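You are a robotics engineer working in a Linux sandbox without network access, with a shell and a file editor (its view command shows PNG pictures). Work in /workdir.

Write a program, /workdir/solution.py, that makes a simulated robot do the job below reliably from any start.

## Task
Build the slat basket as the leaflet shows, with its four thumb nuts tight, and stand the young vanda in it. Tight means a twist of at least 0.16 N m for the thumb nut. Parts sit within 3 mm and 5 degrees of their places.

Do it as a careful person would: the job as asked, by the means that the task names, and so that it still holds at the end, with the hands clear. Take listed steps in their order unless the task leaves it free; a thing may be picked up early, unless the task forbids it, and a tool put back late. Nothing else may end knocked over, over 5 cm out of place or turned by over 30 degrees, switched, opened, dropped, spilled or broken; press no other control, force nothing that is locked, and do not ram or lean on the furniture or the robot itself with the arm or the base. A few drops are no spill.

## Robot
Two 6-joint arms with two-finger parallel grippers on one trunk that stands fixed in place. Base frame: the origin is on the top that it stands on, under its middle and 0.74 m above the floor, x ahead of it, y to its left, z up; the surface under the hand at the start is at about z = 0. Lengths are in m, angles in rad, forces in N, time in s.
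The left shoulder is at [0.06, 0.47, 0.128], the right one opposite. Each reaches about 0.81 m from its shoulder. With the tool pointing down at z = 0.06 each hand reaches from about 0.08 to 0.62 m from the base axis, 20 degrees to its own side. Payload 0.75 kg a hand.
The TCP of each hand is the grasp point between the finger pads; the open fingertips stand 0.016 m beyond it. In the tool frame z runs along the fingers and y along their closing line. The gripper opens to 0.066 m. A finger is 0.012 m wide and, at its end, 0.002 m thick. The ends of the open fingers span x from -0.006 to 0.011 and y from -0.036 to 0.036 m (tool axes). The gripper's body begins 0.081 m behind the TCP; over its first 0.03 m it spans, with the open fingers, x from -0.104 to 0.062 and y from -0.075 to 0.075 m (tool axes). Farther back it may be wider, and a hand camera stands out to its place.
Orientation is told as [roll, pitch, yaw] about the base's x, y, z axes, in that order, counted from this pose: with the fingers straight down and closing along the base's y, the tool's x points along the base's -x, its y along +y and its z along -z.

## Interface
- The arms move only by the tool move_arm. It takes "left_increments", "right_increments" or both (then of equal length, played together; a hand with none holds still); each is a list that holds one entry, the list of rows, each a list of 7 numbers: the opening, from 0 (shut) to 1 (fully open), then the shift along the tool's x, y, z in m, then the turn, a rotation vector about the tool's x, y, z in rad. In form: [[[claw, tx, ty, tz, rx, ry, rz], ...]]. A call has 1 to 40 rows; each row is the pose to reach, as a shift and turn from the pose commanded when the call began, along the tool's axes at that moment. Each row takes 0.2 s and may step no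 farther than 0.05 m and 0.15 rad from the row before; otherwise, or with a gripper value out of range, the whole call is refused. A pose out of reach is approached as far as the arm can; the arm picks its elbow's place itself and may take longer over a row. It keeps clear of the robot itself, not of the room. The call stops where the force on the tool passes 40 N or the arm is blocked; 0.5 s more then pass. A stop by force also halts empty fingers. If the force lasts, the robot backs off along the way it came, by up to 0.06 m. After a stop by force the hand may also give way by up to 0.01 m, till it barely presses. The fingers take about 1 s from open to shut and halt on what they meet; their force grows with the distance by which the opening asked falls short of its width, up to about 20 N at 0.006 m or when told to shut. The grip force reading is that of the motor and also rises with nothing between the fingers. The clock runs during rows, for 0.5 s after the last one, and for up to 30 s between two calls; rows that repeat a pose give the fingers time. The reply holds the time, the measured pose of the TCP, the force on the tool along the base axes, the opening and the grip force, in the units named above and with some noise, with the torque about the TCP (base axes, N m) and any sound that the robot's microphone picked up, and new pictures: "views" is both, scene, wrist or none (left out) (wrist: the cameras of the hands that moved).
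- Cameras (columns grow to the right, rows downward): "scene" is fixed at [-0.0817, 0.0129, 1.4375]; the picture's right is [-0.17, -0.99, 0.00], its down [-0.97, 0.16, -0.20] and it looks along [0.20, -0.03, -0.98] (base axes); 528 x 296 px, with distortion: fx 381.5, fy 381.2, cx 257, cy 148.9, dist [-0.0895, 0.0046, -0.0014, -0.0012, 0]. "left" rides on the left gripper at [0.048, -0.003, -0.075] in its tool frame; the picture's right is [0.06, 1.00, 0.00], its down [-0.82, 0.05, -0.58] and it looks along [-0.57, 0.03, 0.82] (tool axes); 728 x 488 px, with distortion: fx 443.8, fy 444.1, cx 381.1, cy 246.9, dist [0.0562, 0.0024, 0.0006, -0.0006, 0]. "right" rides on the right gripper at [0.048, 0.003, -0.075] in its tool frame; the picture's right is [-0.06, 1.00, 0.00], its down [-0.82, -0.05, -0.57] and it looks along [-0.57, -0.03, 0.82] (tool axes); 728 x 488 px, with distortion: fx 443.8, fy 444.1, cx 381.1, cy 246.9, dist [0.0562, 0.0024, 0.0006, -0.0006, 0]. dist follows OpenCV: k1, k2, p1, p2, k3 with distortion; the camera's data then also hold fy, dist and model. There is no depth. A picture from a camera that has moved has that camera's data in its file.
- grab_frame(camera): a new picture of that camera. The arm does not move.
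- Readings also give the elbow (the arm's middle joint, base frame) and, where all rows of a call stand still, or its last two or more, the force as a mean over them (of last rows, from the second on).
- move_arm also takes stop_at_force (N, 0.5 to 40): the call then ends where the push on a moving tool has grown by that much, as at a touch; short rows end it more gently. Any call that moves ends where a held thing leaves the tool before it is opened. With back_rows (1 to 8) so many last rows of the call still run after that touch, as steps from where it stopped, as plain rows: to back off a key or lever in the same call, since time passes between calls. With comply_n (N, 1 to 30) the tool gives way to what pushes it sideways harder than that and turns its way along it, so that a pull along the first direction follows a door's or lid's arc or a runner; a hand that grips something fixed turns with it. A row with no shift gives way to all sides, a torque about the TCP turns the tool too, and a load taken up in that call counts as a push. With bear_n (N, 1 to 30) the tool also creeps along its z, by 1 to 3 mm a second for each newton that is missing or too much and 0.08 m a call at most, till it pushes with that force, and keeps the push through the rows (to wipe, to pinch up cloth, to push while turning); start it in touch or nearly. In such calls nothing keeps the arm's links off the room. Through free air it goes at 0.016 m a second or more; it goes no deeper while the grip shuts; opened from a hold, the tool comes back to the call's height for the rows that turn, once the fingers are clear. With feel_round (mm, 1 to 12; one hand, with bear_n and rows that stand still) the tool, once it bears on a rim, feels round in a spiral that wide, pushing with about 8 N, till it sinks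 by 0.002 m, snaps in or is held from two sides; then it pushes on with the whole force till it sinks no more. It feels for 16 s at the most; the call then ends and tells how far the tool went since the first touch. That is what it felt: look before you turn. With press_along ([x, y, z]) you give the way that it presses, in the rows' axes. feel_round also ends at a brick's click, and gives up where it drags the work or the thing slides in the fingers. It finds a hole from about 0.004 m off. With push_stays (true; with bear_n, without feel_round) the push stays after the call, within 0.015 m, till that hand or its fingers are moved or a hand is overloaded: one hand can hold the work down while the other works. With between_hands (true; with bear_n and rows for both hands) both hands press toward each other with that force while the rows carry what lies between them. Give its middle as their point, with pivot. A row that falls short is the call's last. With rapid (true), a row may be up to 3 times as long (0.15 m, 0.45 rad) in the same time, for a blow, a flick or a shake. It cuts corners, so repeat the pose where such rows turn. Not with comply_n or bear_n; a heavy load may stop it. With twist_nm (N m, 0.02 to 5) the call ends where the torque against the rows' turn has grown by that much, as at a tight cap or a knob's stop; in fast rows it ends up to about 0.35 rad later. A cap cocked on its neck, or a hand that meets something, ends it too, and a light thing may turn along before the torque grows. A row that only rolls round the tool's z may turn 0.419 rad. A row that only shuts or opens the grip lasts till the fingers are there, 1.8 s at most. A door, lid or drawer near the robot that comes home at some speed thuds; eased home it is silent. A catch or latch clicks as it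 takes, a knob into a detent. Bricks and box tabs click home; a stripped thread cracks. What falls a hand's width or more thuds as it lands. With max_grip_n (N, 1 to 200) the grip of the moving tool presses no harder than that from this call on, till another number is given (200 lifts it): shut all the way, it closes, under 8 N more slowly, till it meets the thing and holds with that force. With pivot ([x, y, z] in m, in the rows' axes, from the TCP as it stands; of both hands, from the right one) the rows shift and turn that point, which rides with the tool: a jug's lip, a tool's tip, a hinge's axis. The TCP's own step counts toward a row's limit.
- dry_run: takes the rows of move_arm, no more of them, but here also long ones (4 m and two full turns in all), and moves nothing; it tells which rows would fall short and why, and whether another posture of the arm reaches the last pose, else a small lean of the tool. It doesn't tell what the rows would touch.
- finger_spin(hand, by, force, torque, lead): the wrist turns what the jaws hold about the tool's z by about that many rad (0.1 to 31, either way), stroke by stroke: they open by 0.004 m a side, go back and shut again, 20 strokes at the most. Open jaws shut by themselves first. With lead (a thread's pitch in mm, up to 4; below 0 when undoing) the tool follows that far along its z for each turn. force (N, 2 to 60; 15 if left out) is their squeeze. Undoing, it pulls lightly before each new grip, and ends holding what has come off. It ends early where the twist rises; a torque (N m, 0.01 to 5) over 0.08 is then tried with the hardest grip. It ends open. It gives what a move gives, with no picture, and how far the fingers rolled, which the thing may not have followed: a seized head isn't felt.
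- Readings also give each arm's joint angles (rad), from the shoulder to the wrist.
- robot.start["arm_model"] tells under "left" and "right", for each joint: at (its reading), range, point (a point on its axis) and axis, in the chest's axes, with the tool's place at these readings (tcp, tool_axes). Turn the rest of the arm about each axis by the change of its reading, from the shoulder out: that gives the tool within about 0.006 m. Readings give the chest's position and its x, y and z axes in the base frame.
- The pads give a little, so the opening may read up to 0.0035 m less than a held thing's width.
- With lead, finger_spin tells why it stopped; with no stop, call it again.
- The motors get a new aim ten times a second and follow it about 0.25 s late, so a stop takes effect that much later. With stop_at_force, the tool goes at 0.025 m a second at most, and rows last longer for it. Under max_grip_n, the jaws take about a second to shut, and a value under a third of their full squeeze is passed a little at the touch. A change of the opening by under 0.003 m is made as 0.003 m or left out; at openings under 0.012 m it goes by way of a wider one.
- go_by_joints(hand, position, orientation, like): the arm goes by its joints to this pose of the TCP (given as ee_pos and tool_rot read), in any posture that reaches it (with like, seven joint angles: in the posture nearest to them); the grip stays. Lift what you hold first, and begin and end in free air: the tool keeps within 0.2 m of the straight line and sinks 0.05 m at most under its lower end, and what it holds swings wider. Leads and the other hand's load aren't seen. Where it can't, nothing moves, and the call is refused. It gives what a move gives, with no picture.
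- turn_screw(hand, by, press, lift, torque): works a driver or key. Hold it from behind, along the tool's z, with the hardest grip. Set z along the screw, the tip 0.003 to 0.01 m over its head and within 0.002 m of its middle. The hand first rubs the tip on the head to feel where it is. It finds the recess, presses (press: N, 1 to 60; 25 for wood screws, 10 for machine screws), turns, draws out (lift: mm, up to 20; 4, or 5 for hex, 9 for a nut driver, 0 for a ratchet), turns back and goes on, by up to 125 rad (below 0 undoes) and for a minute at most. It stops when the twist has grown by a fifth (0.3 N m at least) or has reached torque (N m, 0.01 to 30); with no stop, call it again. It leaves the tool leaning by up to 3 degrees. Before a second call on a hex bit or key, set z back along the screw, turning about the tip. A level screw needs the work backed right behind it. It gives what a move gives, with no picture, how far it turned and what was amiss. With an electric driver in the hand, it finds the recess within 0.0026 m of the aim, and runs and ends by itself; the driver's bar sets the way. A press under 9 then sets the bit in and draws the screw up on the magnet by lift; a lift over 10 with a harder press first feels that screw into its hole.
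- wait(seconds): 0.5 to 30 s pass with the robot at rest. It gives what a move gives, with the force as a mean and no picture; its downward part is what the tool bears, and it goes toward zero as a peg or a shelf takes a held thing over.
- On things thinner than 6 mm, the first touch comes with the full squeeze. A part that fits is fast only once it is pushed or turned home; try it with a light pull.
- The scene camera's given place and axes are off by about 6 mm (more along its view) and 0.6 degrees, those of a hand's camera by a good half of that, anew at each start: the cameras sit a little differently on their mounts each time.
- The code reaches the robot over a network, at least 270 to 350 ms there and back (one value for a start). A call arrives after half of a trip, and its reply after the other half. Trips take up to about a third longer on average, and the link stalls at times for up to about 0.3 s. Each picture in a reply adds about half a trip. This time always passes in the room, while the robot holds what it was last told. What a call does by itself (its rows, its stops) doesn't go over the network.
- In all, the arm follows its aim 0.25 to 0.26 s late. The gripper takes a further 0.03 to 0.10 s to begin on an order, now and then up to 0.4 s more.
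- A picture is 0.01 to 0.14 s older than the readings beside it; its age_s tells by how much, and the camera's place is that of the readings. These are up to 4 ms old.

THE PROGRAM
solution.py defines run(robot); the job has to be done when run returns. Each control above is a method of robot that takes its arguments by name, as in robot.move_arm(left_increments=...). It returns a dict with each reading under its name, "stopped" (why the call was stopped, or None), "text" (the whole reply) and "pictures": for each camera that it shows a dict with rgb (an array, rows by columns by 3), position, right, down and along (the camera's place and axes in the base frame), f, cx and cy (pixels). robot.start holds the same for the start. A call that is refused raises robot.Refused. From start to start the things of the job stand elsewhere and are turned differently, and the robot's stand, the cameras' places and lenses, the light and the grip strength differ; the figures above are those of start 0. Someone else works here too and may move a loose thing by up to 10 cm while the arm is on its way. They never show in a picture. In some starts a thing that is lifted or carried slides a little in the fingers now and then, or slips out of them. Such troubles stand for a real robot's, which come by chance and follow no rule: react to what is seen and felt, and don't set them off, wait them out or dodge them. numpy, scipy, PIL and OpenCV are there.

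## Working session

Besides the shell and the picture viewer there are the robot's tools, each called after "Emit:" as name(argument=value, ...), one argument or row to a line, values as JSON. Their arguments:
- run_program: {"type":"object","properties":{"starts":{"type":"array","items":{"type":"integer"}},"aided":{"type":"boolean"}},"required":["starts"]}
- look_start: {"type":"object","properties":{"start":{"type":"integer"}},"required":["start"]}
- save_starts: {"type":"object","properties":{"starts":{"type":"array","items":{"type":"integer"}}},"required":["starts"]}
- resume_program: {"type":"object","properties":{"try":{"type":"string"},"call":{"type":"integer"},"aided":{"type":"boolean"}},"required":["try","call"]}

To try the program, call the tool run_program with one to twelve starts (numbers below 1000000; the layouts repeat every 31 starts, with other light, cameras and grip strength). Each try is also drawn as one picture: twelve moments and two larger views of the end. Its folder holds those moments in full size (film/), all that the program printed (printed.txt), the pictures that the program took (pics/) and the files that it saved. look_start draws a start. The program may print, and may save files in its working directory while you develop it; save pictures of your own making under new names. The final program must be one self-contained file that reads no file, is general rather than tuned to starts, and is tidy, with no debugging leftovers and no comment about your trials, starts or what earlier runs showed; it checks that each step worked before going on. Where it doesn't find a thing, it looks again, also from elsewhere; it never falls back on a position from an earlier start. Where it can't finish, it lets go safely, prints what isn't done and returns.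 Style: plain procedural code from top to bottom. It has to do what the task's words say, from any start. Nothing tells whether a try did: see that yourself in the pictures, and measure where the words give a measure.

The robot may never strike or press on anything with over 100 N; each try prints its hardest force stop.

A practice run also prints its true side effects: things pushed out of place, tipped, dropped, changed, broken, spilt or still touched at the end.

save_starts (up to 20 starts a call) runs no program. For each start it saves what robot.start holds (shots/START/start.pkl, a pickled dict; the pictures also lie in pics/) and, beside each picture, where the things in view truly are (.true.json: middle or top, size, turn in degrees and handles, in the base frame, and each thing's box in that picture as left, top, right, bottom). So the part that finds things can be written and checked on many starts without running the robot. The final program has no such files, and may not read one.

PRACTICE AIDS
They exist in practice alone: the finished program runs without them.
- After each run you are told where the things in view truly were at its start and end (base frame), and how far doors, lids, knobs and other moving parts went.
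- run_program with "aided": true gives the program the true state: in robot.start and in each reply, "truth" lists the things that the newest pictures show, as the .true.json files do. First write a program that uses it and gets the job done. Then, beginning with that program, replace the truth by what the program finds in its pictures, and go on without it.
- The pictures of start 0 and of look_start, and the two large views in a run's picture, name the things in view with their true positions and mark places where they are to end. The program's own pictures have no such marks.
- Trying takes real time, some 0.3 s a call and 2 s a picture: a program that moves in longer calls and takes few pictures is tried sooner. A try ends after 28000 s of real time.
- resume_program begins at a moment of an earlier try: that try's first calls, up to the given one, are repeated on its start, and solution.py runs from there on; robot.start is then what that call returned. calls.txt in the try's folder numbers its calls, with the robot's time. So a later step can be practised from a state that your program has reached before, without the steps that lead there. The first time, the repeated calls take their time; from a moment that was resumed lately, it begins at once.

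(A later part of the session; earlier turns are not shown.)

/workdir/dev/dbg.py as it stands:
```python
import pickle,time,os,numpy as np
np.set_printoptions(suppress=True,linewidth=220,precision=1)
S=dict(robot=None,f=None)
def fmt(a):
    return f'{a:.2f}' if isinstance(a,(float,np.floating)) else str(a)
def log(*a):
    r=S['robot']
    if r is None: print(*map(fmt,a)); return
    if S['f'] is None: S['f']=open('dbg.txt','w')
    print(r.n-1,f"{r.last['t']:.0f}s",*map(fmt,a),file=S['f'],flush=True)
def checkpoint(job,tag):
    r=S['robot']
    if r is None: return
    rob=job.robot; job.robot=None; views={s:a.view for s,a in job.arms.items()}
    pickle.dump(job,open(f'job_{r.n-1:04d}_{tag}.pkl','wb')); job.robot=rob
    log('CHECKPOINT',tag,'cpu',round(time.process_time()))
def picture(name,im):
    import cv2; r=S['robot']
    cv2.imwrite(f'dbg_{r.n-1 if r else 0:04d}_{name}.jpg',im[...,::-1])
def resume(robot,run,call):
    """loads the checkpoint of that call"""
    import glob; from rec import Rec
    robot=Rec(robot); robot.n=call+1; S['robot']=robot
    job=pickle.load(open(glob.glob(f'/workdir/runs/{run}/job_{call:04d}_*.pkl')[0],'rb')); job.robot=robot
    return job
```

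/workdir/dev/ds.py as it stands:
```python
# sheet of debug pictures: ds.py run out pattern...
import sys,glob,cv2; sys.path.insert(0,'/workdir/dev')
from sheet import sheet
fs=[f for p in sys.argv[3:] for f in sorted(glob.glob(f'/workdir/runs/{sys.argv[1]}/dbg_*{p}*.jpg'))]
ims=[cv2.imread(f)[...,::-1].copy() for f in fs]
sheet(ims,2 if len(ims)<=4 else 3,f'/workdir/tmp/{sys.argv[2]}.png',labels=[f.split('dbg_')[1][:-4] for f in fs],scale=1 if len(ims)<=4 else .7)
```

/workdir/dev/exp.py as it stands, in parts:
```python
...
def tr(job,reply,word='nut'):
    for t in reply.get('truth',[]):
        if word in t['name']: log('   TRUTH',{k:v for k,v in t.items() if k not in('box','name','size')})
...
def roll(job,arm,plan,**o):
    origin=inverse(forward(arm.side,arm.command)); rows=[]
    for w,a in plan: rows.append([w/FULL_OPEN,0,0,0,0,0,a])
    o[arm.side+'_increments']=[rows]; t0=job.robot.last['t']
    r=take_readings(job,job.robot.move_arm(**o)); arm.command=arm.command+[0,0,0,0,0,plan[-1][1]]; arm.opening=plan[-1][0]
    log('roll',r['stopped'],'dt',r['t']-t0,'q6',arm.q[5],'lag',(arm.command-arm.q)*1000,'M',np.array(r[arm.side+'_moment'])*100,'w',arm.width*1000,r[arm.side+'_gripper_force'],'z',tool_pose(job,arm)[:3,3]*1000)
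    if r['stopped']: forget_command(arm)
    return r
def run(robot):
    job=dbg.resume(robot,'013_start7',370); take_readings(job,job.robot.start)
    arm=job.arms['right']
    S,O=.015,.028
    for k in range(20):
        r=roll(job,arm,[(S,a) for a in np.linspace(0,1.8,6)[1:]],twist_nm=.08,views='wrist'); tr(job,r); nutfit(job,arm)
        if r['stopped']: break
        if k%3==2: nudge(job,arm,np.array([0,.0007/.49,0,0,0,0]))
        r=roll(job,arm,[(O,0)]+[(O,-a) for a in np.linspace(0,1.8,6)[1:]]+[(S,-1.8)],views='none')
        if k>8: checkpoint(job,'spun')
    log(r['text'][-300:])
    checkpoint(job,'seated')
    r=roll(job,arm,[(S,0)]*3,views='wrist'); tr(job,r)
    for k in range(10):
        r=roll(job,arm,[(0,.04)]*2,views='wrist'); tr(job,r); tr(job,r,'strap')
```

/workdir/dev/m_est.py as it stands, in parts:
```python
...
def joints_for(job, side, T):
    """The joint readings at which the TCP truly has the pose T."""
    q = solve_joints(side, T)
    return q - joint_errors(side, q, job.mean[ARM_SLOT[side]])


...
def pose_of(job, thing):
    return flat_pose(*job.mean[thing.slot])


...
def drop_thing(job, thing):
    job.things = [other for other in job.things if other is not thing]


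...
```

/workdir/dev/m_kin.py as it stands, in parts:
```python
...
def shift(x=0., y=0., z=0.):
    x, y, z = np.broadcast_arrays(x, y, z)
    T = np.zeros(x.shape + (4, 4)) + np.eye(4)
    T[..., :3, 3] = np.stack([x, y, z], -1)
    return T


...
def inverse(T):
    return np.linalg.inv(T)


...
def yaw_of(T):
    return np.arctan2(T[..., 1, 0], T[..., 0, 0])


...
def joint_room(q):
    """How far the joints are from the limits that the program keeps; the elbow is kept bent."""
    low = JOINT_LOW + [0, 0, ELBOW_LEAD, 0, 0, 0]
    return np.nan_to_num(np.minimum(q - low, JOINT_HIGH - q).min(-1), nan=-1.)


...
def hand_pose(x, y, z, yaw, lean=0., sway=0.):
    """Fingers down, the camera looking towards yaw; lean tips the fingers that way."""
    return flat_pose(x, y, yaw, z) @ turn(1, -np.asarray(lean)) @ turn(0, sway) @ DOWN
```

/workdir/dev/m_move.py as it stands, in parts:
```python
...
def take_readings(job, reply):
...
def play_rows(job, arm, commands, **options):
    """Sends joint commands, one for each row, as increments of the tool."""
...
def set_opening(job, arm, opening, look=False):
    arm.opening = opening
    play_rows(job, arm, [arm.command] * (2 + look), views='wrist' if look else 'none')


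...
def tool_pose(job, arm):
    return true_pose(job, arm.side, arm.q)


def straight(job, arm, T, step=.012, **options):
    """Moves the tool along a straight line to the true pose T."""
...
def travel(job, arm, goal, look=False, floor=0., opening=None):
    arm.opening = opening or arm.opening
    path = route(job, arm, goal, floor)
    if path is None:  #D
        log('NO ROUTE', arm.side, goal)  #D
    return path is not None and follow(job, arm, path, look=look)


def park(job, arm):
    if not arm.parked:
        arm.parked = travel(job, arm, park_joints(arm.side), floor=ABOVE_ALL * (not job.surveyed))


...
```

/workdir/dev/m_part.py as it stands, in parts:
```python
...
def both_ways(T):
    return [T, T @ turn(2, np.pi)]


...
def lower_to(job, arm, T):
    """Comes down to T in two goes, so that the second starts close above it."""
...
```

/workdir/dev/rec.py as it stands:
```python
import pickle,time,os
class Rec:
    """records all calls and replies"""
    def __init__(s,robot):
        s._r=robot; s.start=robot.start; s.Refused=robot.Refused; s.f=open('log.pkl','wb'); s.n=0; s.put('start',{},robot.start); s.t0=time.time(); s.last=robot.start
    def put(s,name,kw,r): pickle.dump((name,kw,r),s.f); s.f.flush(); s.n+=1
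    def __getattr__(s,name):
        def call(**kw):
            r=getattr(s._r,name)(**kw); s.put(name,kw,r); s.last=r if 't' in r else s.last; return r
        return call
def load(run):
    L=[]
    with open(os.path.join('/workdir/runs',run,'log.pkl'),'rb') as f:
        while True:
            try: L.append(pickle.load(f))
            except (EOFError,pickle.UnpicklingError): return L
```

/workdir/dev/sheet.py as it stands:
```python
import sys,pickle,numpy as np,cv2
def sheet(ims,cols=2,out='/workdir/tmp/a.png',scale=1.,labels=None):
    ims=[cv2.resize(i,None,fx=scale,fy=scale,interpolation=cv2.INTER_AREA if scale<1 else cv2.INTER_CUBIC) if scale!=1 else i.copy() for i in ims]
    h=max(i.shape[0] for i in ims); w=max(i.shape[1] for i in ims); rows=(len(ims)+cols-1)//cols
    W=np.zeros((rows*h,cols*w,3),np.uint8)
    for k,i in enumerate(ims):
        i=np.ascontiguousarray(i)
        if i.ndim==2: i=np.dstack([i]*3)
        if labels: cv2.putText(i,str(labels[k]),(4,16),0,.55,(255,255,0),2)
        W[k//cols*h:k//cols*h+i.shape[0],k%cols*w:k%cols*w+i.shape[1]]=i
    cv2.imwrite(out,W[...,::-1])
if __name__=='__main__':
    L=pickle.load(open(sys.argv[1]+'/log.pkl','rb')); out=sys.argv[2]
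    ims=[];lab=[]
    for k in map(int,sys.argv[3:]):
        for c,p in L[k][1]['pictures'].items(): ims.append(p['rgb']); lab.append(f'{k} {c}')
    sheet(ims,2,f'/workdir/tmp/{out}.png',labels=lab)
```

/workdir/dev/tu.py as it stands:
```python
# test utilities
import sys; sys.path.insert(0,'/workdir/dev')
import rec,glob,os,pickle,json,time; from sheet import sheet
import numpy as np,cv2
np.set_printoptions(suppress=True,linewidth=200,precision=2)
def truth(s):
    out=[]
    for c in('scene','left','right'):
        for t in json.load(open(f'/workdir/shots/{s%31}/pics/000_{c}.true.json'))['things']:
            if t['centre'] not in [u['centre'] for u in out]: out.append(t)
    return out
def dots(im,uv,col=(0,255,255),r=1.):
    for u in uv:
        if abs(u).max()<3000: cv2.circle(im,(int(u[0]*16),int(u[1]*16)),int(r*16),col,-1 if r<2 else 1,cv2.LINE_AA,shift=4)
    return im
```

```bash
cd /workdir; tail -75 runs/014_start7/dbg.txt | grep -v "0.231, 0.266" | cut -c1-200
```

```text
394 976s    TRUTH {'centre': [0.415, -0.13, 0.108], 'yaw': -72.0, 'tilt': 0, 'foot_top_z': [0.102, 0.114]}
394 976s   nut in tool [-0.4  0.2 19.9] 0.87 world [ 419.7 -125.7  101.6]
395 980s roll None dt 3.90 q6 -0.23 lag [  0.9 -12.2 -13.3  -1.6   2.4  -1. ] M [-22.  15.  -5.] w 20.50 30.10 z [ 419.5 -125.4  121.5]
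395 980s CHECKPOINT spun cpu 3
396 982s roll None dt 2.30 q6 1.56 lag [ -1.5 -13.2 -12.3  -0.2   0.7   9.1] M [15. -4.  6.] w 20.30 29.90 z [ 418.7 -124.8  121.3]
396 982s    TRUTH {'centre': [0.414, -0.131, 0.107], 'yaw': -168.0, 'tilt': 0, 'foot_top_z': [0.101, 0.113]}
396 982s   nut in tool [-1.4 -0.2 20.2] 0.84 world [ 419.2 -126.1  101.1]
398 988s roll None dt 3.60 q6 -0.23 lag [ -0.7 -11.4  -9.6  -0.3  -2.4  -3.6] M [-22.   9.  -3.] w 21.70 32.10 z [ 419.  -125.1  122.3]
398 988s CHECKPOINT spun cpu 3
399 990s roll None dt 2.30 q6 1.56 lag [ -0.4 -14.   -5.8  -0.3  -2.5   8.3] M [-15.  26.   4.] w 21.70 32.60 z [ 419.7 -124.6  122.1]
399 990s    TRUTH {'centre': [0.415, -0.129, 0.107], 'yaw': 90.0, 'tilt': 0, 'foot_top_z': [0.101, 0.113]}
399 990s   nut in tool [ 0.4 -0.  20.9] 0.85 world [ 419.3 -124.4  101.2]
400 994s roll None dt 3.90 q6 -0.23 lag [  0.5 -11.6 -17.6  -2.1   5.4  -2.3] M [-17.   7.   6.] w 21.70 33.20 z [ 419.  -125.5  119.8]
400 994s CHECKPOINT spun cpu 3
401 996s roll None dt 2.70 q6 1.56 lag [ -1.4 -12.6 -15.   -2.2   2.3   9.4] M [ 9. -1.  0.] w 21.70 32.20 z [ 418.2 -124.8  120.1]
401 996s    TRUTH {'centre': [0.414, -0.13, 0.107], 'yaw': -13.0, 'tilt': 0, 'foot_top_z': [0.101, 0.113]}
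401 996s   nut in tool [-1.   0.  18.9] 0.87 world [ 418.6 -125.6  101.2]
402 1000s roll None dt 3.90 q6 -0.23 lag [ -0.1 -12.1 -15.6   0.2   2.3  -3.1] M [-2.  5. -2.] w 20.30 32.20 z [ 418.9 -125.7  120.2]
402 1000s CHECKPOINT spun cpu 4
403 1003s roll None dt 2.40 q6 1.56 lag [  0.1 -13.2 -13.7  -0.3   1.5   7.7] M [ 15. -18.   2.] w 20.30 32.20 z [ 419.1 -125.5  120.2]
403 1003s    TRUTH {'centre': [0.414, -0.13, 0.107], 'yaw': -117.0, 'tilt': 0, 'foot_top_z': [0.101, 0.113]}
403 1003s   nut in tool [-0.2  0.1 20. ] 0.87 world [ 419.1 -125.7  100.1]
405 1008s roll None dt 3.70 q6 -0.23 lag [ -0.4 -12.1 -11.8   0.3   0.   -2.4] M [-7.  3.  0.] w 20.50 30.70 z [ 419.1 -125.3  120.6]
405 1008s CHECKPOINT spun cpu 4
406 1011s roll stopped in row 5 (right hand): the torque grew by the amount asked; the commanded pose is now the measured one dt 3.00 q6 1.50 lag [ -2.1 -12.5 -10.7  -1.5  -0.   68.8] M [-16.  19.   9
406 1011s    TRUTH {'centre': [0.415, -0.13, 0.106], 'yaw': 153.0, 'tilt': 0, 'foot_top_z': [0.1, 0.112]}
406 1011s   nut in tool [-1.5 -0.1 20.7] 0.91 world [ 419.2 -125.5  100. ]
406 1011s 9, -0.3311, 0.3579]
right joints allow a turn about the tool's z of: [1.396, -4.538]
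chest position: [-0.0001, 0.0002, 0.128]
chest axes: [[1.0, 0.0, 0.0], [0.0, 1.0, 0.0], [0.0, 0.0, 1.0]]
stopped in row 5 (right hand): the torque grew by the amount asked; the commanded pose is now the measured one
406 1011s CHECKPOINT seated cpu 4
407 1013s roll None dt 1.70 q6 1.50 lag [ -0.6 -18.9 -13.4  -0.3   2.1   5.4] M [-17.  18.   9.] w 20.30 29.10 z [ 418.5 -124.3  120.7]
407 1013s    TRUTH {'centre': [0.415, -0.13, 0.106], 'yaw': 153.0, 'tilt': 0, 'foot_top_z': [0.1, 0.112]}
408 1014s roll None dt 1.50 q6 1.53 lag [ -0.9 -17.9 -15.1  -0.7   4.4  16.2] M [-23.  14.  17.] w 20.30 29.40 z [ 418.4 -124.1  120.7]
408 1014s    TRUTH {'centre': [0.415, -0.13, 0.106], 'yaw': 152.0, 'tilt': 0, 'foot_top_z': [0.1, 0.112]}
408 1014s    TRUTH {'centre': [0.355, -0.128, 0.128], 'yaw': 177.0, 'tilt': 0, 'foot_top_z': [0.097, 0.158]}
409 1016s roll None dt 1.50 q6 1.57 lag [ -0.6 -18.3 -14.3  -2.6   4.5  14.7] M [-23.  15.  13.] w 20.30 29.30 z [ 418.4 -123.8  120.7]
409 1016s    TRUTH {'centre': [0.415, -0.13, 0.106], 'yaw': 150.0, 'tilt': 0, 'foot_top_z': [0.1, 0.112]}
409 1016s    TRUTH {'centre': [0.355, -0.127, 0.128], 'yaw': 177.0, 'tilt': 0, 'foot_top_z': [0.097, 0.158]}
410 1017s roll None dt 1.50 q6 1.61 lag [ -2.7 -19.  -12.7   0.2  -2.2  10.2] M [25. -3. 11.] w 20.30 29.90 z [ 417.4 -124.1  120.9]
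410 1017s    TRUTH {'centre': [0.413, -0.13, 0.106], 'yaw': 148.0, 'tilt': 0, 'foot_top_z': [0.1, 0.112]}
410 1017s    TRUTH {'centre': [0.354, -0.125, 0.128], 'yaw': 175.0, 'tilt': 0, 'foot_top_z': [0.097, 0.158]}
411 1019s roll None dt 1.40 q6 1.66 lag [ -3.  -18.  -14.3   0.3  -0.3   7.8] M [-8. -1. 11.] w 20.30 29.90 z [ 417.3 -124.   120.9]
411 1019s    TRUTH {'centre': [0.413, -0.13, 0.106], 'yaw': 146.0, 'tilt': 0, 'foot_top_z': [0.1, 0.112]}
411 1019s    TRUTH {'centre': [0.354, -0.124, 0.128], 'yaw': 173.0, 'tilt': 0, 'foot_top_z': [0.097, 0.158]}
412 1020s roll None dt 1.40 q6 1.69 lag [ -3.1 -18.9 -13.    0.8  -1.5  16.7] M [-20.  15.  14.] w 20.30 29.10 z [ 417.4 -124.   120.9]
412 1020s    TRUTH {'centre': [0.413, -0.13, 0.106], 'yaw': 144.0, 'tilt': 0, 'foot_top_z': [0.1, 0.112]}
412 1020s    TRUTH {'centre': [0.354, -0.124, 0.128], 'yaw': 173.0, 'tilt': 0, 'foot_top_z': [0.097, 0.158]}
413 1022s roll None dt 1.50 q6 1.72 lag [ -3.4 -18.2 -14.    1.2   0.   19.3] M [-5. -4. 11.] w 20.30 29.70 z [ 417.4 -123.9  120.9]
413 1022s    TRUTH {'centre': [0.413, -0.13, 0.106], 'yaw': 142.0, 'tilt': 0, 'foot_top_z': [0.1, 0.112]}
413 1022s    TRUTH {'centre': [0.354, -0.124, 0.128], 'yaw': 173.0, 'tilt': 0, 'foot_top_z': [0.097, 0.158]}
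414 1023s roll None dt 1.50 q6 1.77 lag [ -3.4 -19.  -12.7   1.1  -1.5  17.3] M [-14.   8.  19.] w 20.30 29.40 z [ 417.4 -123.9  120.9]
414 1023s    TRUTH {'centre': [0.413, -0.13, 0.106], 'yaw': 139.0, 'tilt': 0, 'foot_top_z': [0.1, 0.112]}
414 1023s    TRUTH {'centre': [0.354, -0.124, 0.128], 'yaw': 173.0, 'tilt': 0, 'foot_top_z': [0.097, 0.158]}
415 1025s roll None dt 1.60 q6 1.80 lag [ -3.  -19.2 -12.7   0.5  -1.1  20.7] M [-22.  15.  17.] w 20.30 29.40 z [ 417.5 -123.9  120.8]
415 1025s    TRUTH {'centre': [0.413, -0.13, 0.106], 'yaw': 137.0, 'tilt': 0, 'foot_top_z': [0.1, 0.112]}
415 1025s    TRUTH {'centre': [0.354, -0.124, 0.128], 'yaw': 173.0, 'tilt': 0, 'foot_top_z': [0.097, 0.158]}
416 1026s roll None dt 1.40 q6 1.85 lag [ -3.1 -18.6 -13.7   0.8   0.   15.5] M [-22.  17.  16.] w 20.30 29.70 z [ 417.5 -123.9  120.8]
416 1026s    TRUTH {'centre': [0.413, -0.13, 0.106], 'yaw': 135.0, 'tilt': 0, 'foot_top_z': [0.1, 0.112]}
416 1026s    TRUTH {'centre': [0.354, -0.124, 0.128], 'yaw': 173.0, 'tilt': 0, 'foot_top_z': [0.097, 0.158]}
417 1028s roll None dt 1.50 q6 1.88 lag [ -2.5 -17.8 -15.   -0.2   2.   23.2] M [-21.  13.  18.] w 20.30 28.80 z [ 417.6 -123.9  120.8]
417 1028s    TRUTH {'centre': [0.413, -0.13, 0.106], 'yaw': 133.0, 'tilt': 0, 'foot_top_z': [0.1, 0.112]}
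417 1028s    TRUTH {'centre': [0.354, -0.124, 0.128], 'yaw': 173.0, 'tilt': 0, 'foot_top_z': [0.097, 0.158]}
```

```bash
cd /workdir; python3 - <<'E'
import sys,glob,pickle; sys.path.insert(0,'dev')
from m_job import *
for s in (13,0):
  for f in sorted(glob.glob(f'runs/011_start{s}/job_*'))[:9]:
    j=pickle.load(open(f,'rb')); print(f[-16:],*[(a.sag*1000,a.play*1000) for a in j.arms.values()][:1])
E
```

```text
/job_0031_p0.pkl (array([  0.4, -13. ,  -3.5,  -1.6,  -0.5,  -2.4]), array([2.8, 6.7, 7.1, 2. , 3.5, 3.2]))
/job_0065_p1.pkl (array([ -4.6, -23.7,  -6.6,   5.9,  -3. ,  -1.2]), array([ 3.2, 11.3,  6.5,  1.8,  3.3,  2.4]))
/job_0110_p2.pkl (array([-10.6, -21.3,   2.8,   6.5,  -7.4,  -3.2]), array([4.1, 9.3, 5.6, 4.2, 4.4, 3.9]))
/job_0134_p3.pkl (array([ -8.9, -24.2,  -1.4,   5.5,  -4.1,  -2. ]), array([ 2.5, 11.6,  5. ,  3.3,  3.1,  4.4]))
/job_0157_p4.pkl (array([ -8.2, -15.2,  -4. ,   4.3,  -4.1,  -0.1]), array([ 2.9, 10. ,  7.2,  3.2,  3.1,  2.9]))
/job_0172_p5.pkl (array([ -8.1, -26. ,   0.9,   1.3,  -5.5,   1.4]), array([ 1.4, 10.3,  5.5,  2.6,  2.5,  2. ]))
/job_0206_p6.pkl (array([-10.4, -22.1,   4.1,   8.3, -11.7,  -7.2]), array([4.8, 8.1, 7.6, 2.4, 5.3, 2. ]))
/job_0225_p7.pkl (array([-10.7, -30.9,   7.3,   6.6,  -9.4,  -4.2]), array([ 3.6, 11.2,  6.3,  1.5,  4.7,  2.8]))
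/job_0242_p8.pkl (array([ -7.8, -19.4,   1.6,   5.2,  -5.5,  -6.1]), array([ 3.5, 10.4,  6. ,  2.2,  3.6,  3.6]))
/job_0029_p0.pkl (array([  0.1,  -7.5, -11.5,   1.7,   0.8,   2.2]), array([1.2, 7.1, 6.3, 2.9, 4.7, 5. ]))
/job_0050_p1.pkl (array([  0.3, -19.1, -13.9,   0.6,   1.5,  -2. ]), array([1.4, 9.8, 7.5, 3. , 6.2, 4.2]))
/job_0068_p2.pkl (array([  0. , -14.4, -10.1,   1.8,  -2.4,  -1.1]), array([1.3, 8.7, 8.4, 2.7, 5.3, 4. ]))
/job_0088_p3.pkl (array([  0. , -14.4, -10.1,   1.8,  -2.4,  -1.1]), array([1.3, 8.7, 8.4, 2.7, 5.3, 4. ]))
/job_0105_p4.pkl (array([ -0.4, -18.3,  -7.9,   0.7,  -1.9,  -1.7]), array([ 2.1,  9.4, 10.5,  1.8,  4.9,  2.5]))
/job_0125_p5.pkl (array([  1.5, -15.4,  -8.6,  -1.5,  -0.3,   5.4]), array([ 2.3,  9. , 10. ,  1.5,  5.2,  2.7]))
/job_0141_p6.pkl (array([  1.3, -12.6, -10.3,  -0.8,   1. ,   5.6]), array([2.3, 8.3, 9.6, 1.5, 5.5, 2.6]))
/job_0161_p7.pkl (array([  1.3, -12.6, -10.3,  -0.8,   1. ,   5.6]), array([2.3, 8.3, 9.6, 1.5, 5.5, 2.6]))
/job_0177_p8.pkl (array([ -1. , -16.2, -13.5,  -2.2,   3.1,  -2.4]), array([ 1.6, 10.3, 11.4,  2.1,  7.1,  3.6]))
```

```bash
cd /workdir; python3 - <<'E'
s=open('dev/exp.py').read()
s=s[:s.index('def run(robot)')]+'''def run(robot):
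    job=dbg.resume(robot,'014_start7',406); take_readings(job,job.robot.start)
    arm=job.arms['right']
    S,O=0,.028
    def both(r): tr(job,r); log('   STRAP',[(t['centre'],t['yaw']) for t in r['truth'] if 'strap' in t['name'] and t['centre'][2]>.1],arm.force,r['text'].split('chest axes')[1][56:200])
    for press,tw in ((15,.2),(15,.27),(20,.33),(25,.4),(25,.5),(25,.7)):
        r=roll(job,arm,[(O,0)]+[(O,a) for a in np.linspace(0,.1-arm.q[5],4)[1:]]+[(S,.1-arm.q[5])],views='wrist'); both(r)
        r=roll(job,arm,[(S,0)]*6,bear_n=press,push_stays=True,views='wrist'); both(r)
        r=roll(job,arm,[(S,.03*k) for k in range(1,31)],bear_n=press,twist_nm=tw,views='wrist'); both(r)
'''
open('dev/exp.py','w').write(s)
E
```

```text
(no output)
```

Emit:
resume_program(
  try="014_start7",
  call=406,
  aided=true,
)

```text
start 7: the program ran to its end; ended at 1012 s after 1 calls; force stops 0; side effects: sb nut is still touched; picture: runs/015_start7/film.png
truly, at the start (base frame, m): dark slat middle [0.439, -0.328, 0.007], turned 12.0 degrees; dark slat middle [0.449, -0.248, 0.007], turned -1.0 degrees; pale slat middle [0.51, -0.04, 0.007], turned -95.0 degrees; pale slat middle [0.236, 0.116, 0.007], turned -7.0 degrees; pale slat middle [0.448, -0.199, 0.007], turned 2.0 degrees; pale slat middle [0.287, -0.324, 0.007], turned -62.0 degrees; dark slat middle [0.395, 0.235, 0.007], turned -158.0 degrees; dark slat middle [0.443, 0.073, 0.007], turned -1.0 degrees; pale slat middle [0.166, 0.014, 0.007], turned -5.0 degrees; pale slat middle [0.308, -0.476, 0.007], turned -1.0 degrees; pale slat middle [0.177, -0.14, 0.007], turned 33.0 degrees; pale slat middle [0.221, 0.173, 0.007], turned 4.0 degrees; hanger strap middle [0.231, 0.266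, 0.03], turned 35.0 degrees; hanger strap middle [0.107, -0.25, 0.03], turned 7.0 degrees; young vanda middle [0.476, -0.452, 0.1], turned 64.0 degrees; thumb nut middle [0.51, 0.233, 0.006], turned 7.0 degrees
truly, at the end (base frame, m): dark slat middle [0.416, -0.07, 0.021], turned 88.0 degrees; dark slat middle [0.297, -0.066, 0.021], turned -92.0 degrees; pale slat middle [0.359, -0.009, 0.091], turned -2.0 degrees; pale slat middle [0.297, -0.067, 0.077], turned -92.0 degrees; pale slat middle [0.416, -0.07, 0.077], turned -92.0 degrees; pale slat middle [0.416, -0.071, 0.049], turned 88.0 degrees; dark slat middle [0.355, -0.128, 0.063], turned 178.0 degrees; dark slat middle [0.359, -0.009, 0.063], turned -2.0 degrees; pale slat middle [0.355, -0.128, 0.091], turned 178.0 degrees; pale slat middle [0.355, -0.128, 0.035], turned 178.0 degrees; pale slat middle [0.297, -0.067, 0.049], turned 88.0 degrees; pale slat middle [0.359, -0.008, 0.035], turned -2.0 degrees; hanger strap middle [0.231, 0.266, 0.03], turned 35.0 degrees; hanger strap middle [0.355, -0.129, 0.128], turned 178.0 degrees; young vanda middle [0.476, -0.452, 0.1], turned 64.0 degrees; thumb nut middle [0.415, -0.13, 0.106], turned 153.0 degrees
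EXC     return self._answer()
           ~~~~~~~~~~~~^^
Refused: row 2 steps farther than a row can; nothing moved
```

```bash
cd /workdir; cat runs/015_start7/dbg.txt | sed 's/; the commanded pose is now the measured one//' | cut -c1-240
```

```text
406 1011s Traceback (most recent call last):
  File "solution.py", line 4, in run
    try: exp.run(robot)
         ~~~~~~~^^^^^^^
  File "/workdir/dev/exp.py", line 27, in run
    r=roll(job,arm,[(O,0)]+[(O,a) for a in np.linspace(0,.1-arm.q[5],4)[1:]]+[(S,.1-arm.q[5])],views='wrist'); both(r)
  File "/workdir/dev/exp.py", line 17, in roll
    r=take_readings(job,job.robot.move_arm(**o)); arm.command=arm.command+[0,0,0,0,0,plan[-1][1]]; arm.opening=plan[-1][0]
                        ~~~~~~~~~~~~~~~~~~^^^^^
  File "/workdir/dev/rec.py", line 9, in call
    r=getattr(s._r,name)(**kw); s.put(name,kw,r); s.last=r if 't' in r else s.last; return r
           ~~~~~~~~~~~~^^
Refused: row 2 steps farther than a row can; nothing moved
```

```bash
cd /workdir; sed -i 's/np.linspace(0,.1-arm.q\[5\],4)/np.linspace(0,.1-arm.q[5],6)/' dev/exp.py
```

```text
(no output)
```

Emit:
resume_program(
  try="014_start7",
  call=406,
  aided=true,
)

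```text
start 7: the program ran to its end; ended at 1102 s after 18 calls; force stops 3, the hardest at 40 N; side effects: sb slat is still touched; sb nut is still touched; sb slat is still touched; picture: runs/016_start7/film.png
truly, at the start (base frame, m): dark slat middle [0.439, -0.328, 0.007], turned 12.0 degrees; dark slat middle [0.449, -0.248, 0.007], turned -1.0 degrees; pale slat middle [0.51, -0.04, 0.007], turned -95.0 degrees; pale slat middle [0.236, 0.116, 0.007], turned -7.0 degrees; pale slat middle [0.448, -0.199, 0.007], turned 2.0 degrees; pale slat middle [0.287, -0.324, 0.007], turned -62.0 degrees; dark slat middle [0.395, 0.235, 0.007], turned -158.0 degrees; dark slat middle [0.443, 0.073, 0.007], turned -1.0 degrees; pale slat middle [0.166, 0.014, 0.007], turned -5.0 degrees; pale slat middle [0.308, -0.476, 0.007], turned -1.0 degrees; pale slat middle [0.177, -0.14, 0.007], turned 33.0 degrees; pale slat middle [0.221, 0.173, 0.007], turned 4.0 degrees; hanger strap middle [0.231, 0.266, 0.03], turned 35.0 degrees; hanger strap middle [0.107, -0.25, 0.03], turned 7.0 degrees; young vanda middle [0.476, -0.452, 0.1], turned 64.0 degrees; thumb nut middle [0.51, 0.233, 0.006], turned 7.0 degrees
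truly, at the end (base frame, m): dark slat middle [0.522, -0.132, 0.03], turned -18.0 degrees; dark slat middle [0.558, -0.017, 0.033], turned 162.0 degrees; pale slat middle [0.587, -0.092, 0.109], turned -107.0 degrees; pale slat middle [0.551, -0.017, 0.089], turned 162.0 degrees; pale slat middle [0.515, -0.132, 0.086], turned 162.0 degrees; pale slat middle [0.519, -0.131, 0.058], turned -18.0 degrees; dark slat middle [0.591, -0.092, 0.081], turned -107.0 degrees; pale slat middle [0.474, -0.056, 0.093], turned 73.0 degrees; pale slat middle [0.554, -0.017, 0.061], turned -18.0 degrees; pale slat middle [0.594, -0.093, 0.054], turned -107.0 degrees; hanger strap middle [0.231, 0.266, 0.03], turned 35.0 degrees; hanger strap middle [0.468, -0.055, 0.129], turned 73.0 degrees; young vanda middle [0.476, -0.452, 0.1], turned 64.0 degrees; thumb nut middle [0.454, -0.113, 0.107], turned -41.0 degrees; thumb nut middle [0.094, 0.067, 0.006], turned 125.0 degrees; thumb nut middle [0.146, -0.043, 0.006], turned 150.0 degrees
```

```bash
cd /workdir; cat runs/016_start7/dbg.txt | sed 's/; the commanded pose is now the measured one//' | cut -c1-240
```

```text
407 1014s roll None dt 3.40 q6 0.10 lag [ -0.1 -16.7 -17.1   2.    5.7   2.3] M [-17.  18.   1.] w 21.30 33.10 z [ 418.9 -124.9  120.7]
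407 1014s    TRUTH {'centre': [0.415, -0.129, 0.106], 'yaw': 155.0, 'tilt': 0, 'foot_top_z': [0.1, 0.112]}
407 1014s    STRAP [([0.355, -0.128, 0.128], 178.0)] [7.2 5.2 5.5] .0]]
408 1017s roll None dt 2.30 q6 0.10 lag [  0.3   1.2 -48.1   1.7  45.1   6. ] M [-11.  23.   9.] w 21.10 32.80 z [ 419.4 -124.6  120.4]
408 1017s    TRUTH {'centre': [0.415, -0.129, 0.106], 'yaw': 154.0, 'tilt': 0, 'foot_top_z': [0.1, 0.112]}
408 1017s    STRAP [([0.356, -0.128, 0.128], 178.0)] [ 2.4  1.5 16.4] 0001, 1.0]]
409 1027s roll None dt 10.40 q6 0.98 lag [ -4.    5.  -58.1   3.1  74.8  26.1] M [-2.  4. 26.] w 21.10 32.90 z [ 420.7 -120.8  119.5]
409 1027s    TRUTH {'centre': [0.417, -0.125, 0.106], 'yaw': 102.0, 'tilt': 0, 'foot_top_z': [0.1, 0.112]}
409 1027s    STRAP [([0.361, -0.104, 0.127], 159.0)] [ 2.2  1.8 15.8] 0001, 1.0]]
410 1030s roll None dt 2.90 q6 0.13 lag [  0.3 -21.1 -70.6  -0.7  67.4  -3.9] M [11.  9.  0.] w 17.30 32.90 z [ 418.1 -125.3  102.6]
410 1030s    TRUTH {'centre': [0.414, -0.13, 0.106], 'yaw': 142.0, 'tilt': 0, 'foot_top_z': [0.1, 0.112]}
410 1030s    STRAP [([0.362, -0.157, 0.128], -153.0)] [-6.7 -5.9  0.2] 
411 1032s roll None dt 2.20 q6 0.13 lag [  1.1 -15.6 -82.2   0.1  93.6  -0.7] M [-14.  14.  -1.] w 17.10 33.00 z [ 420.2 -124.1  102. ]
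411 1032s    TRUTH {'centre': [0.416, -0.128, 0.106], 'yaw': 143.0, 'tilt': 0, 'foot_top_z': [0.1, 0.112]}
411 1032s    STRAP [([0.364, -0.156, 0.127], -152.0)] [ 2.2  1.5 16.2] 0001, 1.0]]
412 1043s roll None dt 11.00 q6 1.00 lag [ -5.   -9.1 -95.1   3.1 127.8  28.1] M [-9.  2. 25.] w 17.30 33.10 z [ 421.1 -119.8  101.6]
412 1043s    TRUTH {'centre': [0.417, -0.125, 0.106], 'yaw': 93.0, 'tilt': 1, 'foot_top_z': [0.1, 0.113]}
412 1043s    STRAP [([0.359, -0.115, 0.128], 170.0)] [-1.6 -0.7 18.1] 0001, 1.0]]
413 1045s roll stopped in row 2 (right hand): the force on the tool passed its limit at 40 N (the readings are from after the stop) dt 1.50 q6 1.03 lag [  -2.5   -9.1  -98.    -6.9  127.6 -898.4] M [ 20. -14.  -1.] w 28.10 0.00 z [ 420.1 -1
413 1045s    TRUTH {'centre': [0.417, -0.127, 0.106], 'yaw': 89.0, 'tilt': 0, 'foot_top_z': [0.1, 0.112]}
413 1045s    STRAP [([0.358, -0.115, 0.127], 168.0)] [-3.5 -3.7 -2.6] ops so far: 1, the hardest at 40 N
stopped in row 2 (right hand): the force on the tool passed its limit at 40 N (the readings are from after th
414 1048s roll None dt 3.50 q6 1.01 lag [ -0.6  -6.9 -36.9  -1.2  52.7  18.8] M [-50.  45.  11.] w 16.90 33.00 z [ 423.1 -116.7  100.2]
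414 1048s    TRUTH {'centre': [0.421, -0.123, 0.106], 'yaw': 92.0, 'tilt': 0, 'foot_top_z': [0.1, 0.112]}
414 1048s    STRAP [([0.365, -0.105, 0.128], 163.0)] [-0.8 -0.8 23.2] 0001, 1.0]]
stops so far: 1, the hardest at 40 N
415 1057s roll None dt 9.10 q6 1.88 lag [ -0.3  -5.9 -43.2   8.7  85.1  47.8] M [-39.  13.  36.] w 16.30 33.10 z [ 427.9 -114.8   99.4]
415 1057s    TRUTH {'centre': [0.424, -0.122, 0.106], 'yaw': 43.0, 'tilt': 4, 'foot_top_z': [0.099, 0.113]}
415 1057s    STRAP [([0.397, -0.069, 0.128], 116.0)] [-0.3 -1.5 23.5] 0001, 1.0]]
stops so far: 1, the hardest at 40 N
416 1060s roll None dt 3.10 q6 0.16 lag [  6.3  -4.6 -46.    8.8  86.7 -13.4] M [-38.   7. -15.] w 18.10 33.30 z [ 430.  -117.5   99.2]
416 1060s    TRUTH {'centre': [0.431, -0.119, 0.106], 'yaw': 118.0, 'tilt': 0, 'foot_top_z': [0.1, 0.112]}
416 1060s    STRAP [([0.375, -0.139, 0.127], -162.0)] [ 1.   0.  23.6] 0001, 1.0]]
stops so far: 1, the hardest at 40 N
417 1063s roll None dt 2.20 q6 0.16 lag [  6.7  -4.1 -47.2   7.8  89.6  -8.8] M [-44.   2. -17.] w 18.10 33.20 z [ 430.2 -117.3   99.1]
417 1063s    TRUTH {'centre': [0.431, -0.119, 0.106], 'yaw': 118.0, 'tilt': 0, 'foot_top_z': [0.1, 0.112]}
417 1063s    STRAP [([0.376, -0.139, 0.127], -162.0)] [ 1.4  0.2 29.7] 0001, 1.0]]
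stops so far: 1, the hardest at 40 N
418 1072s roll None dt 9.80 q6 0.99 lag [  2.7  -4.1 -48.5  12.3 109.9  54.3] M [  4. -43.  41.] w 18.10 32.70 z [ 432.1 -113.9   99.2]
418 1072s    TRUTH {'centre': [0.433, -0.121, 0.106], 'yaw': 72.0, 'tilt': 5, 'foot_top_z': [0.099, 0.113]}
418 1072s    STRAP [([0.375, -0.111, 0.128], 168.0)] [-2.9 -4.3 23. ] 0001, 1.0]]
stops so far: 1, the hardest at 40 N
419 1074s roll stopped in row 3 (right hand): the force on the tool passed its limit at 40 N (the readings are from after the stop) dt 1.80 q6 1.03 lag [   2.5    1.6  -51.7    0.5  118.4 -878.9] M [ 9. -3. -3.] w 27.90 0.10 z [ 431.2 -111.
419 1074s    TRUTH {'centre': [0.434, -0.117, 0.106], 'yaw': 62.0, 'tilt': 0, 'foot_top_z': [0.1, 0.112]}
419 1074s    STRAP [([0.377, -0.102, 0.128], 165.0)] [-0.7  0.7 -0.1] ops so far: 2, the hardest at 40 N
stopped in row 3 (right hand): the force on the tool passed its limit at 40 N (the readings are from after th
420 1078s roll None dt 3.70 q6 1.03 lag [ -2.  -17.  -26.8   5.9  56.    4.3] M [-97.  81.   2.] w 17.30 32.90 z [ 436.7 -106.9   99.7]
420 1078s    TRUTH {'centre': [0.442, -0.116, 0.106], 'yaw': 54.0, 'tilt': 1, 'foot_top_z': [0.1, 0.112]}
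420 1078s    STRAP [([0.389, -0.091, 0.127], 154.0)] [-2.2 -1.1 28.4] 0001, 1.0]]
stops so far: 2, the hardest at 40 N
421 1088s roll None dt 9.80 q6 1.89 lag [ -2.7 -19.3 -33.7   6.1 108.4  46.8] M [-22. -32.  36.] w 16.10 33.00 z [ 442.4 -100.9   98.3]
421 1088s    TRUTH {'centre': [0.44, -0.116, 0.106], 'yaw': 0.0, 'tilt': 10, 'foot_top_z': [0.097, 0.114]}
421 1088s    STRAP [([0.415, -0.062, 0.127], 112.0)] [-5.9 -3.9 26.7] 0001, 1.0]]
stops so far: 2, the hardest at 40 N
422 1089s roll stopped in row 1 (right hand): the force on the tool passed its limit at 40 N (the readings are from after the stop) dt 1.40 q6 1.92 lag [   -5.2   -47.4   -44.8     5.9   114.3 -1775.3] M [  3. -13.  -2.] w 28.10 0.00 z [ 43
422 1089s    TRUTH {'centre': [0.442, -0.124, 0.106], 'yaw': -7.0, 'tilt': 0, 'foot_top_z': [0.1, 0.112]}
422 1089s    STRAP [([0.425, -0.067, 0.127], 107.0)] [ 0.3  1.2 -2.5] ops so far: 3, the hardest at 40 N
stopped in row 1 (right hand): the force on the tool passed its limit at 40 N (the readings are from after th
423 1093s roll None dt 4.00 q6 1.93 lag [ -0.3 -33.9  -5.6  -7.2  78.3  -3. ] M [-29.  59.  -1.] w 15.20 33.00 z [450.4 -89.9  78. ]
423 1093s    TRUTH {'centre': [0.447, -0.116, 0.106], 'yaw': -11.0, 'tilt': 9, 'foot_top_z': [0.097, 0.114]}
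423 1093s    STRAP [([0.428, -0.058, 0.127], 104.0)] [-9.8 -9.4 26.2] 0001, 1.0]]
stops so far: 3, the hardest at 40 N
424 1101s roll stopped in row 25 (right hand): the torque grew by the amount asked dt 8.20 q6 2.53 lag [ 11.8 -45.5   1.8  20.9 145.8 291.8] M [-41.  25.   3.] w 15.00 32.70 z [468.5 -88.2  78. ]
424 1101s    TRUTH {'centre': [0.454, -0.113, 0.107], 'yaw': -41.0, 'tilt': 8, 'foot_top_z': [0.098, 0.115]}
424 1101s    STRAP [([0.468, -0.055, 0.129], 73.0)] [3.3 4.1 2.6] .0]]
stops so far: 3, the hardest at 40 N
stopped in row 25 (right hand): the torque grew by the amount asked; the commanded pose is now the mea
```

```bash
cd /workdir; python3 - <<'E'
import sys,json,glob; sys.path.insert(0,'dev')
from rec import load
from m_job import *
from tu import *
from sheet import sheet
print([t for t in truth(7) if 'vanda' in t['name']])
ims=[]
for s in (0,3,7):
    L=load(f'011_start{s}')
    calls=[int(l.split()[0]) for l in open(f'runs/011_start{s}/dbg.txt') if l.split()[2]=='vanda']
    for c in calls[:2]:
        for sd,p in L[c][2]['pictures'].items(): ims.append(p['rgb'].copy())
sheet(ims,3,'tmp/a.png',scale=.75)
E
```

```text
[{'name': 'young vanda', 'centre': [0.476, -0.452, 0.1], 'size': [0.158, 0.058, 0.199], 'yaw': 64.0, 'tilt': 0, 'foot_top_z': [0.0, 0.199], 'box': [345, 161, 373, 200]}]
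```

View /workdir/tmp/a.png

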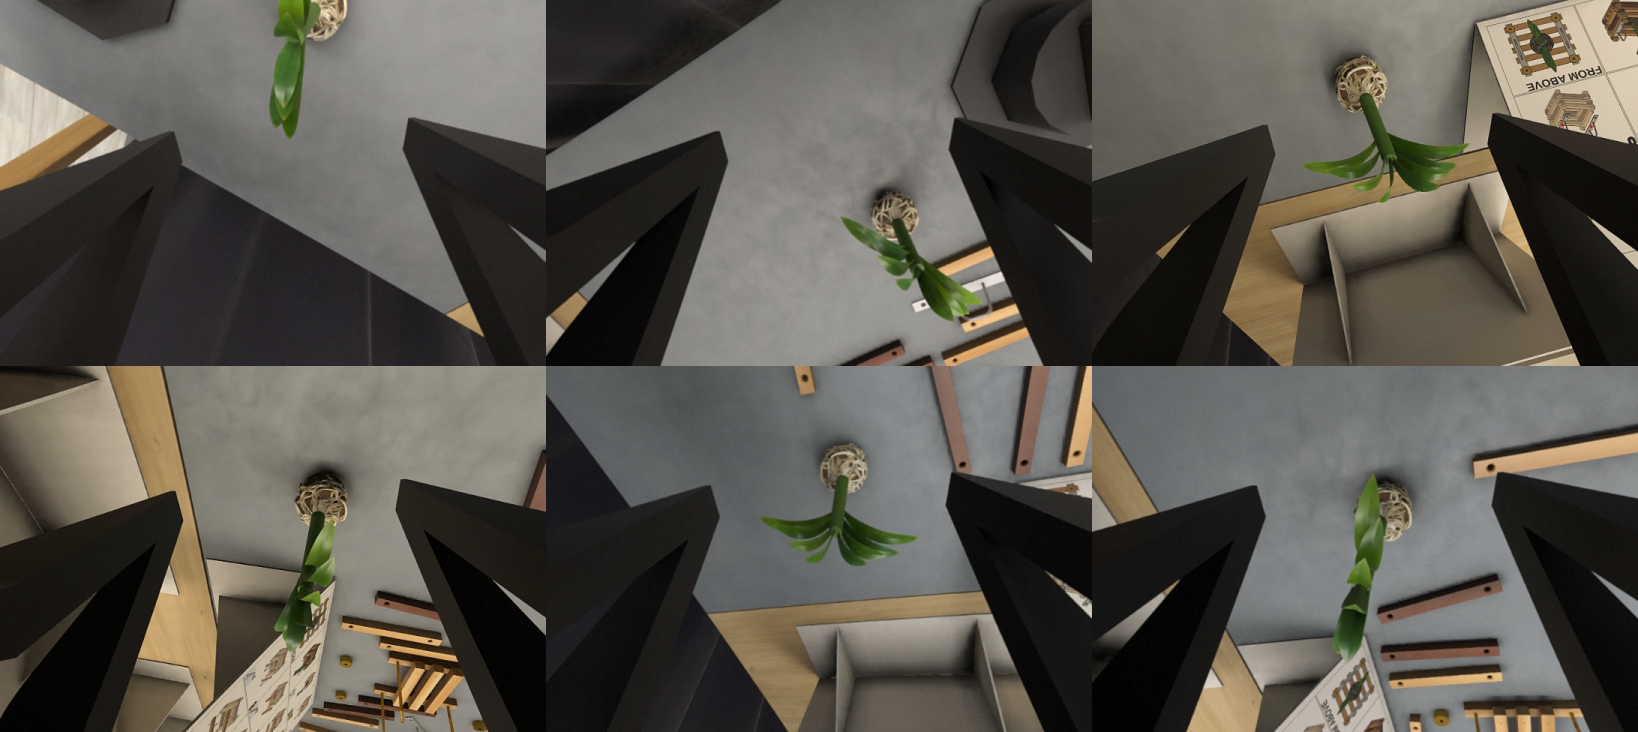

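```bash
cd /workdir; python3 - <<'E'
s=open('dev/exp.py').read()
s=s[:s.index('def run(robot)')]+'''def vs(job,arm,name):
    r=play_rows(job,arm,[arm.command],views='both'); picture(name,arm.view.rgb); tr(job,r,'vanda')
    log(name,'pose',tool_pose(job,arm)[:3,3]*1000,np.degrees(tool_pose(job,arm)[:2,2]),'F',arm.force,'w',arm.width*1000)
def run(robot):
    job=dbg.resume(robot,'011_start7',326); take_readings(job,job.robot.start)
    arm=job.arms['right']
    v=[t for t in job.things if t.kind=='vanda'][0]; V=pose_of(job,v); log(V[:2,3]*1000,np.degrees(yaw_of(V)))
    grip=hand_pose(0.,0.,.14,0.)
    c=[joint_room(joints_for(job,arm.side,shift(z=.1)@w@grip)) for w in both_ways(V)]; log(c)
    V=both_ways(V)[np.argmax(c)]
    travel(job,arm,joints_for(job,arm.side,shift(z=.1)@V@grip),True,opening=FULL_OPEN); vs(job,arm,'hover')
    straight(job,arm,shift(z=.05)@V@grip); lower_to(job,arm,V@grip); vs(job,arm,'down')
    set_opening(job,arm,.03); vs(job,arm,'w30')
    set_opening(job,arm,.02); vs(job,arm,'w20')
    set_opening(job,arm,0.); vs(job,arm,'shut')
    arm.load=Record(kind='vanda',pose=inverse(tool_pose(job,arm))@V); drop_thing(job,v)
    straight(job,arm,shift(z=.05)@tool_pose(job,arm)); vs(job,arm,'lift')
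    B=pose_of(job,job.base)@shift(z=FLOOR_TOP)
    c=[joint_room(joints_for(job,arm.side,shift(z=.1)@w@grip)) for w in both_ways(B)]; log(c)
    T=both_ways(B)[np.argmax(c)]@inverse(arm.load.pose)
    log(travel(job,arm,joints_for(job,arm.side,shift(z=.09)@T),True)); vs(job,arm,'over')
    straight(job,arm,shift(z=.03)@T); lower_to(job,arm,T); vs(job,arm,'in')
    set_opening(job,arm,.05); arm.load=None; vs(job,arm,'open')
    straight(job,arm,shift(z=.09)@T); vs(job,arm,'up')
    park(job,arm); vs(job,arm,'parked')
'''
open('dev/exp.py','w').write(s)
E
```

```text
(no output)
```

Emit:
resume_program(
  try="011_start7",
  call=326,
  aided=true,
)

```text
start 7: the program ran to its end; ended at 843 s after 27 calls; force stops 0; side effects: none; picture: runs/017_start7/film.png
truly, at the start (base frame, m): dark slat middle [0.439, -0.328, 0.007], turned 12.0 degrees; dark slat middle [0.449, -0.248, 0.007], turned -1.0 degrees; pale slat middle [0.51, -0.04, 0.007], turned -95.0 degrees; pale slat middle [0.236, 0.116, 0.007], turned -7.0 degrees; pale slat middle [0.448, -0.199, 0.007], turned 2.0 degrees; pale slat middle [0.287, -0.324, 0.007], turned -62.0 degrees; dark slat middle [0.395, 0.235, 0.007], turned -158.0 degrees; dark slat middle [0.443, 0.073, 0.007], turned -1.0 degrees; pale slat middle [0.166, 0.014, 0.007], turned -5.0 degrees; pale slat middle [0.308, -0.476, 0.007], turned -1.0 degrees; pale slat middle [0.177, -0.14, 0.007], turned 33.0 degrees; pale slat middle [0.221, 0.173, 0.007], turned 4.0 degrees; hanger strap middle [0.231, 0.266, 0.03], turned 35.0 degrees; hanger strap middle [0.107, -0.25, 0.03], turned 7.0 degrees; young vanda middle [0.476, -0.452, 0.1], turned 64.0 degrees; thumb nut middle [0.51, 0.233, 0.006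], turned 7.0 degrees
truly, at the end (base frame, m): dark slat middle [0.384, 0.033, 0.021], turned 100.0 degrees; dark slat middle [0.266, 0.012, 0.021], turned -80.0 degrees; pale slat middle [0.314, 0.081, 0.09], turned 10.0 degrees; pale slat middle [0.266, 0.012, 0.077], turned -80.0 degrees; pale slat middle [0.383, 0.033, 0.077], turned -80.0 degrees; pale slat middle [0.383, 0.032, 0.049], turned 100.0 degrees; dark slat middle [0.335, -0.036, 0.063], turned -170.0 degrees; dark slat middle [0.315, 0.081, 0.063], turned 10.0 degrees; pale slat middle [0.335, -0.036, 0.09], turned -170.0 degrees; pale slat middle [0.336, -0.036, 0.035], turned -170.0 degrees; pale slat middle [0.266, 0.012, 0.049], turned 100.0 degrees; pale slat middle [0.315, 0.082, 0.035], turned 10.0 degrees; hanger strap middle [0.231, 0.266, 0.03], turned 35.0 degrees; hanger strap middle [0.335, -0.037, 0.127], turned -170.0 degrees; young vanda middle [0.358, -0.221, 0.019], turned 17.0 degrees; thumb nut middle [0.51, 0.233, 0.006], turned 7.0 degrees
```

```bash
cd /workdir; cat runs/017_start7/dbg.txt | cut -c1-200; python3 dev/ds.py 017_start7 a hover down shut lift _in _up
```

```text
326 785s [ 481. -450.] 70.00
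326 785s [np.float64(0.42582694372658403), np.float64(0.42582694372658403)]
328 792s    TRUTH {'centre': [0.476, -0.452, 0.1], 'yaw': 64.0, 'tilt': 0, 'foot_top_z': [0.0, 0.199]}
328 792s hover pose [ 480.6 -451.8  238.4] [-0.3 -0.3] F [-4.6 -0.2 -1.9] w 65.90
332 800s lowered [ 0.1  0.4 -0.8]
333 801s    TRUTH {'centre': [0.476, -0.452, 0.1], 'yaw': 64.0, 'tilt': 0, 'foot_top_z': [0.0, 0.199]}
333 801s down pose [ 481.  -449.6  138.9] [-0.  0.] F [1.1 0.  3.9] w 65.90
335 804s    TRUTH {'centre': [0.476, -0.452, 0.1], 'yaw': 64.0, 'tilt': 0, 'foot_top_z': [0.0, 0.199]}
335 804s w30 pose [ 480.7 -448.8  137.3] [-0.3  0.2] F [-3.3 -0.6 -0.1] w 30.00
337 807s    TRUTH {'centre': [0.476, -0.452, 0.1], 'yaw': 64.0, 'tilt': 0, 'foot_top_z': [0.0, 0.199]}
337 807s w20 pose [ 480.5 -448.7  136.9] [-0.3  0.2] F [-1.2  0.2  2.5] w 19.90
339 810s    TRUTH {'centre': [0.475, -0.451, 0.1], 'yaw': 64.0, 'tilt': 1, 'foot_top_z': [0.0, 0.2]}
339 810s shut pose [ 480.9 -448.6  136.7] [-0.4  0.1] F [-1.6 -0.2  1.1] w 12.20
341 814s    TRUTH {'centre': [0.473, -0.45, 0.15], 'yaw': 64.0, 'tilt': 0, 'foot_top_z': [0.05, 0.25]}
341 814s lift pose [ 479.3 -447.2  186.7] [-0.8  0.3] F [ 0.7 -0.6 -5.6] w 12.20
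341 814s [np.float64(-1.0), np.float64(-1.0)]
341 814s NO ROUTE right [ 0.9  0.7  0.5 -0.   2.   0.8]
341 814s False
342 816s    TRUTH {'centre': [0.474, -0.45, 0.151], 'yaw': 64.0, 'tilt': 0, 'foot_top_z': [0.051, 0.25]}
342 816s over pose [ 479.3 -447.2  187.3] [-0.7  0.3] F [ 2.2  0.3 -5.3] w 12.20
346 829s lowered [-0.2  0.7  0.8]
347 830s    TRUTH {'centre': [0.358, -0.069, 0.129], 'yaw': -6.0, 'tilt': 0, 'foot_top_z': [0.029, 0.229]}
347 830s in pose [359.6 -64.2 165.6] [0.3 0.4] F [ 9.5 10.6  1.6] w 12.20
349 833s    TRUTH {'centre': [0.361, -0.082, 0.124], 'yaw': -6.0, 'tilt': 7, 'foot_top_z': [0.018, 0.229]}
349 833s open pose [358.5 -63.6 166.1] [0.3 0.5] F [ 3.2  5.  -0.1] w 50.20
351 838s    TRUTH {'centre': [0.358, -0.221, 0.019], 'yaw': 17.0, 'tilt': 98, 'foot_top_z': [-0.025, 0.064]}
351 838s up pose [357.6 -62.6 256.9] [-0.1  1. ] F [ -8.6 -10.7  -7.2] w 50.20
353 842s    TRUTH {'centre': [0.358, -0.221, 0.019], 'yaw': 17.0, 'tilt': 98, 'foot_top_z': [-0.025, 0.064]}
353 842s parked pose [ 304.  -354.3  330.6] [-8.6  2.3] F [6.9 2.8 3.8] w 50.20
```

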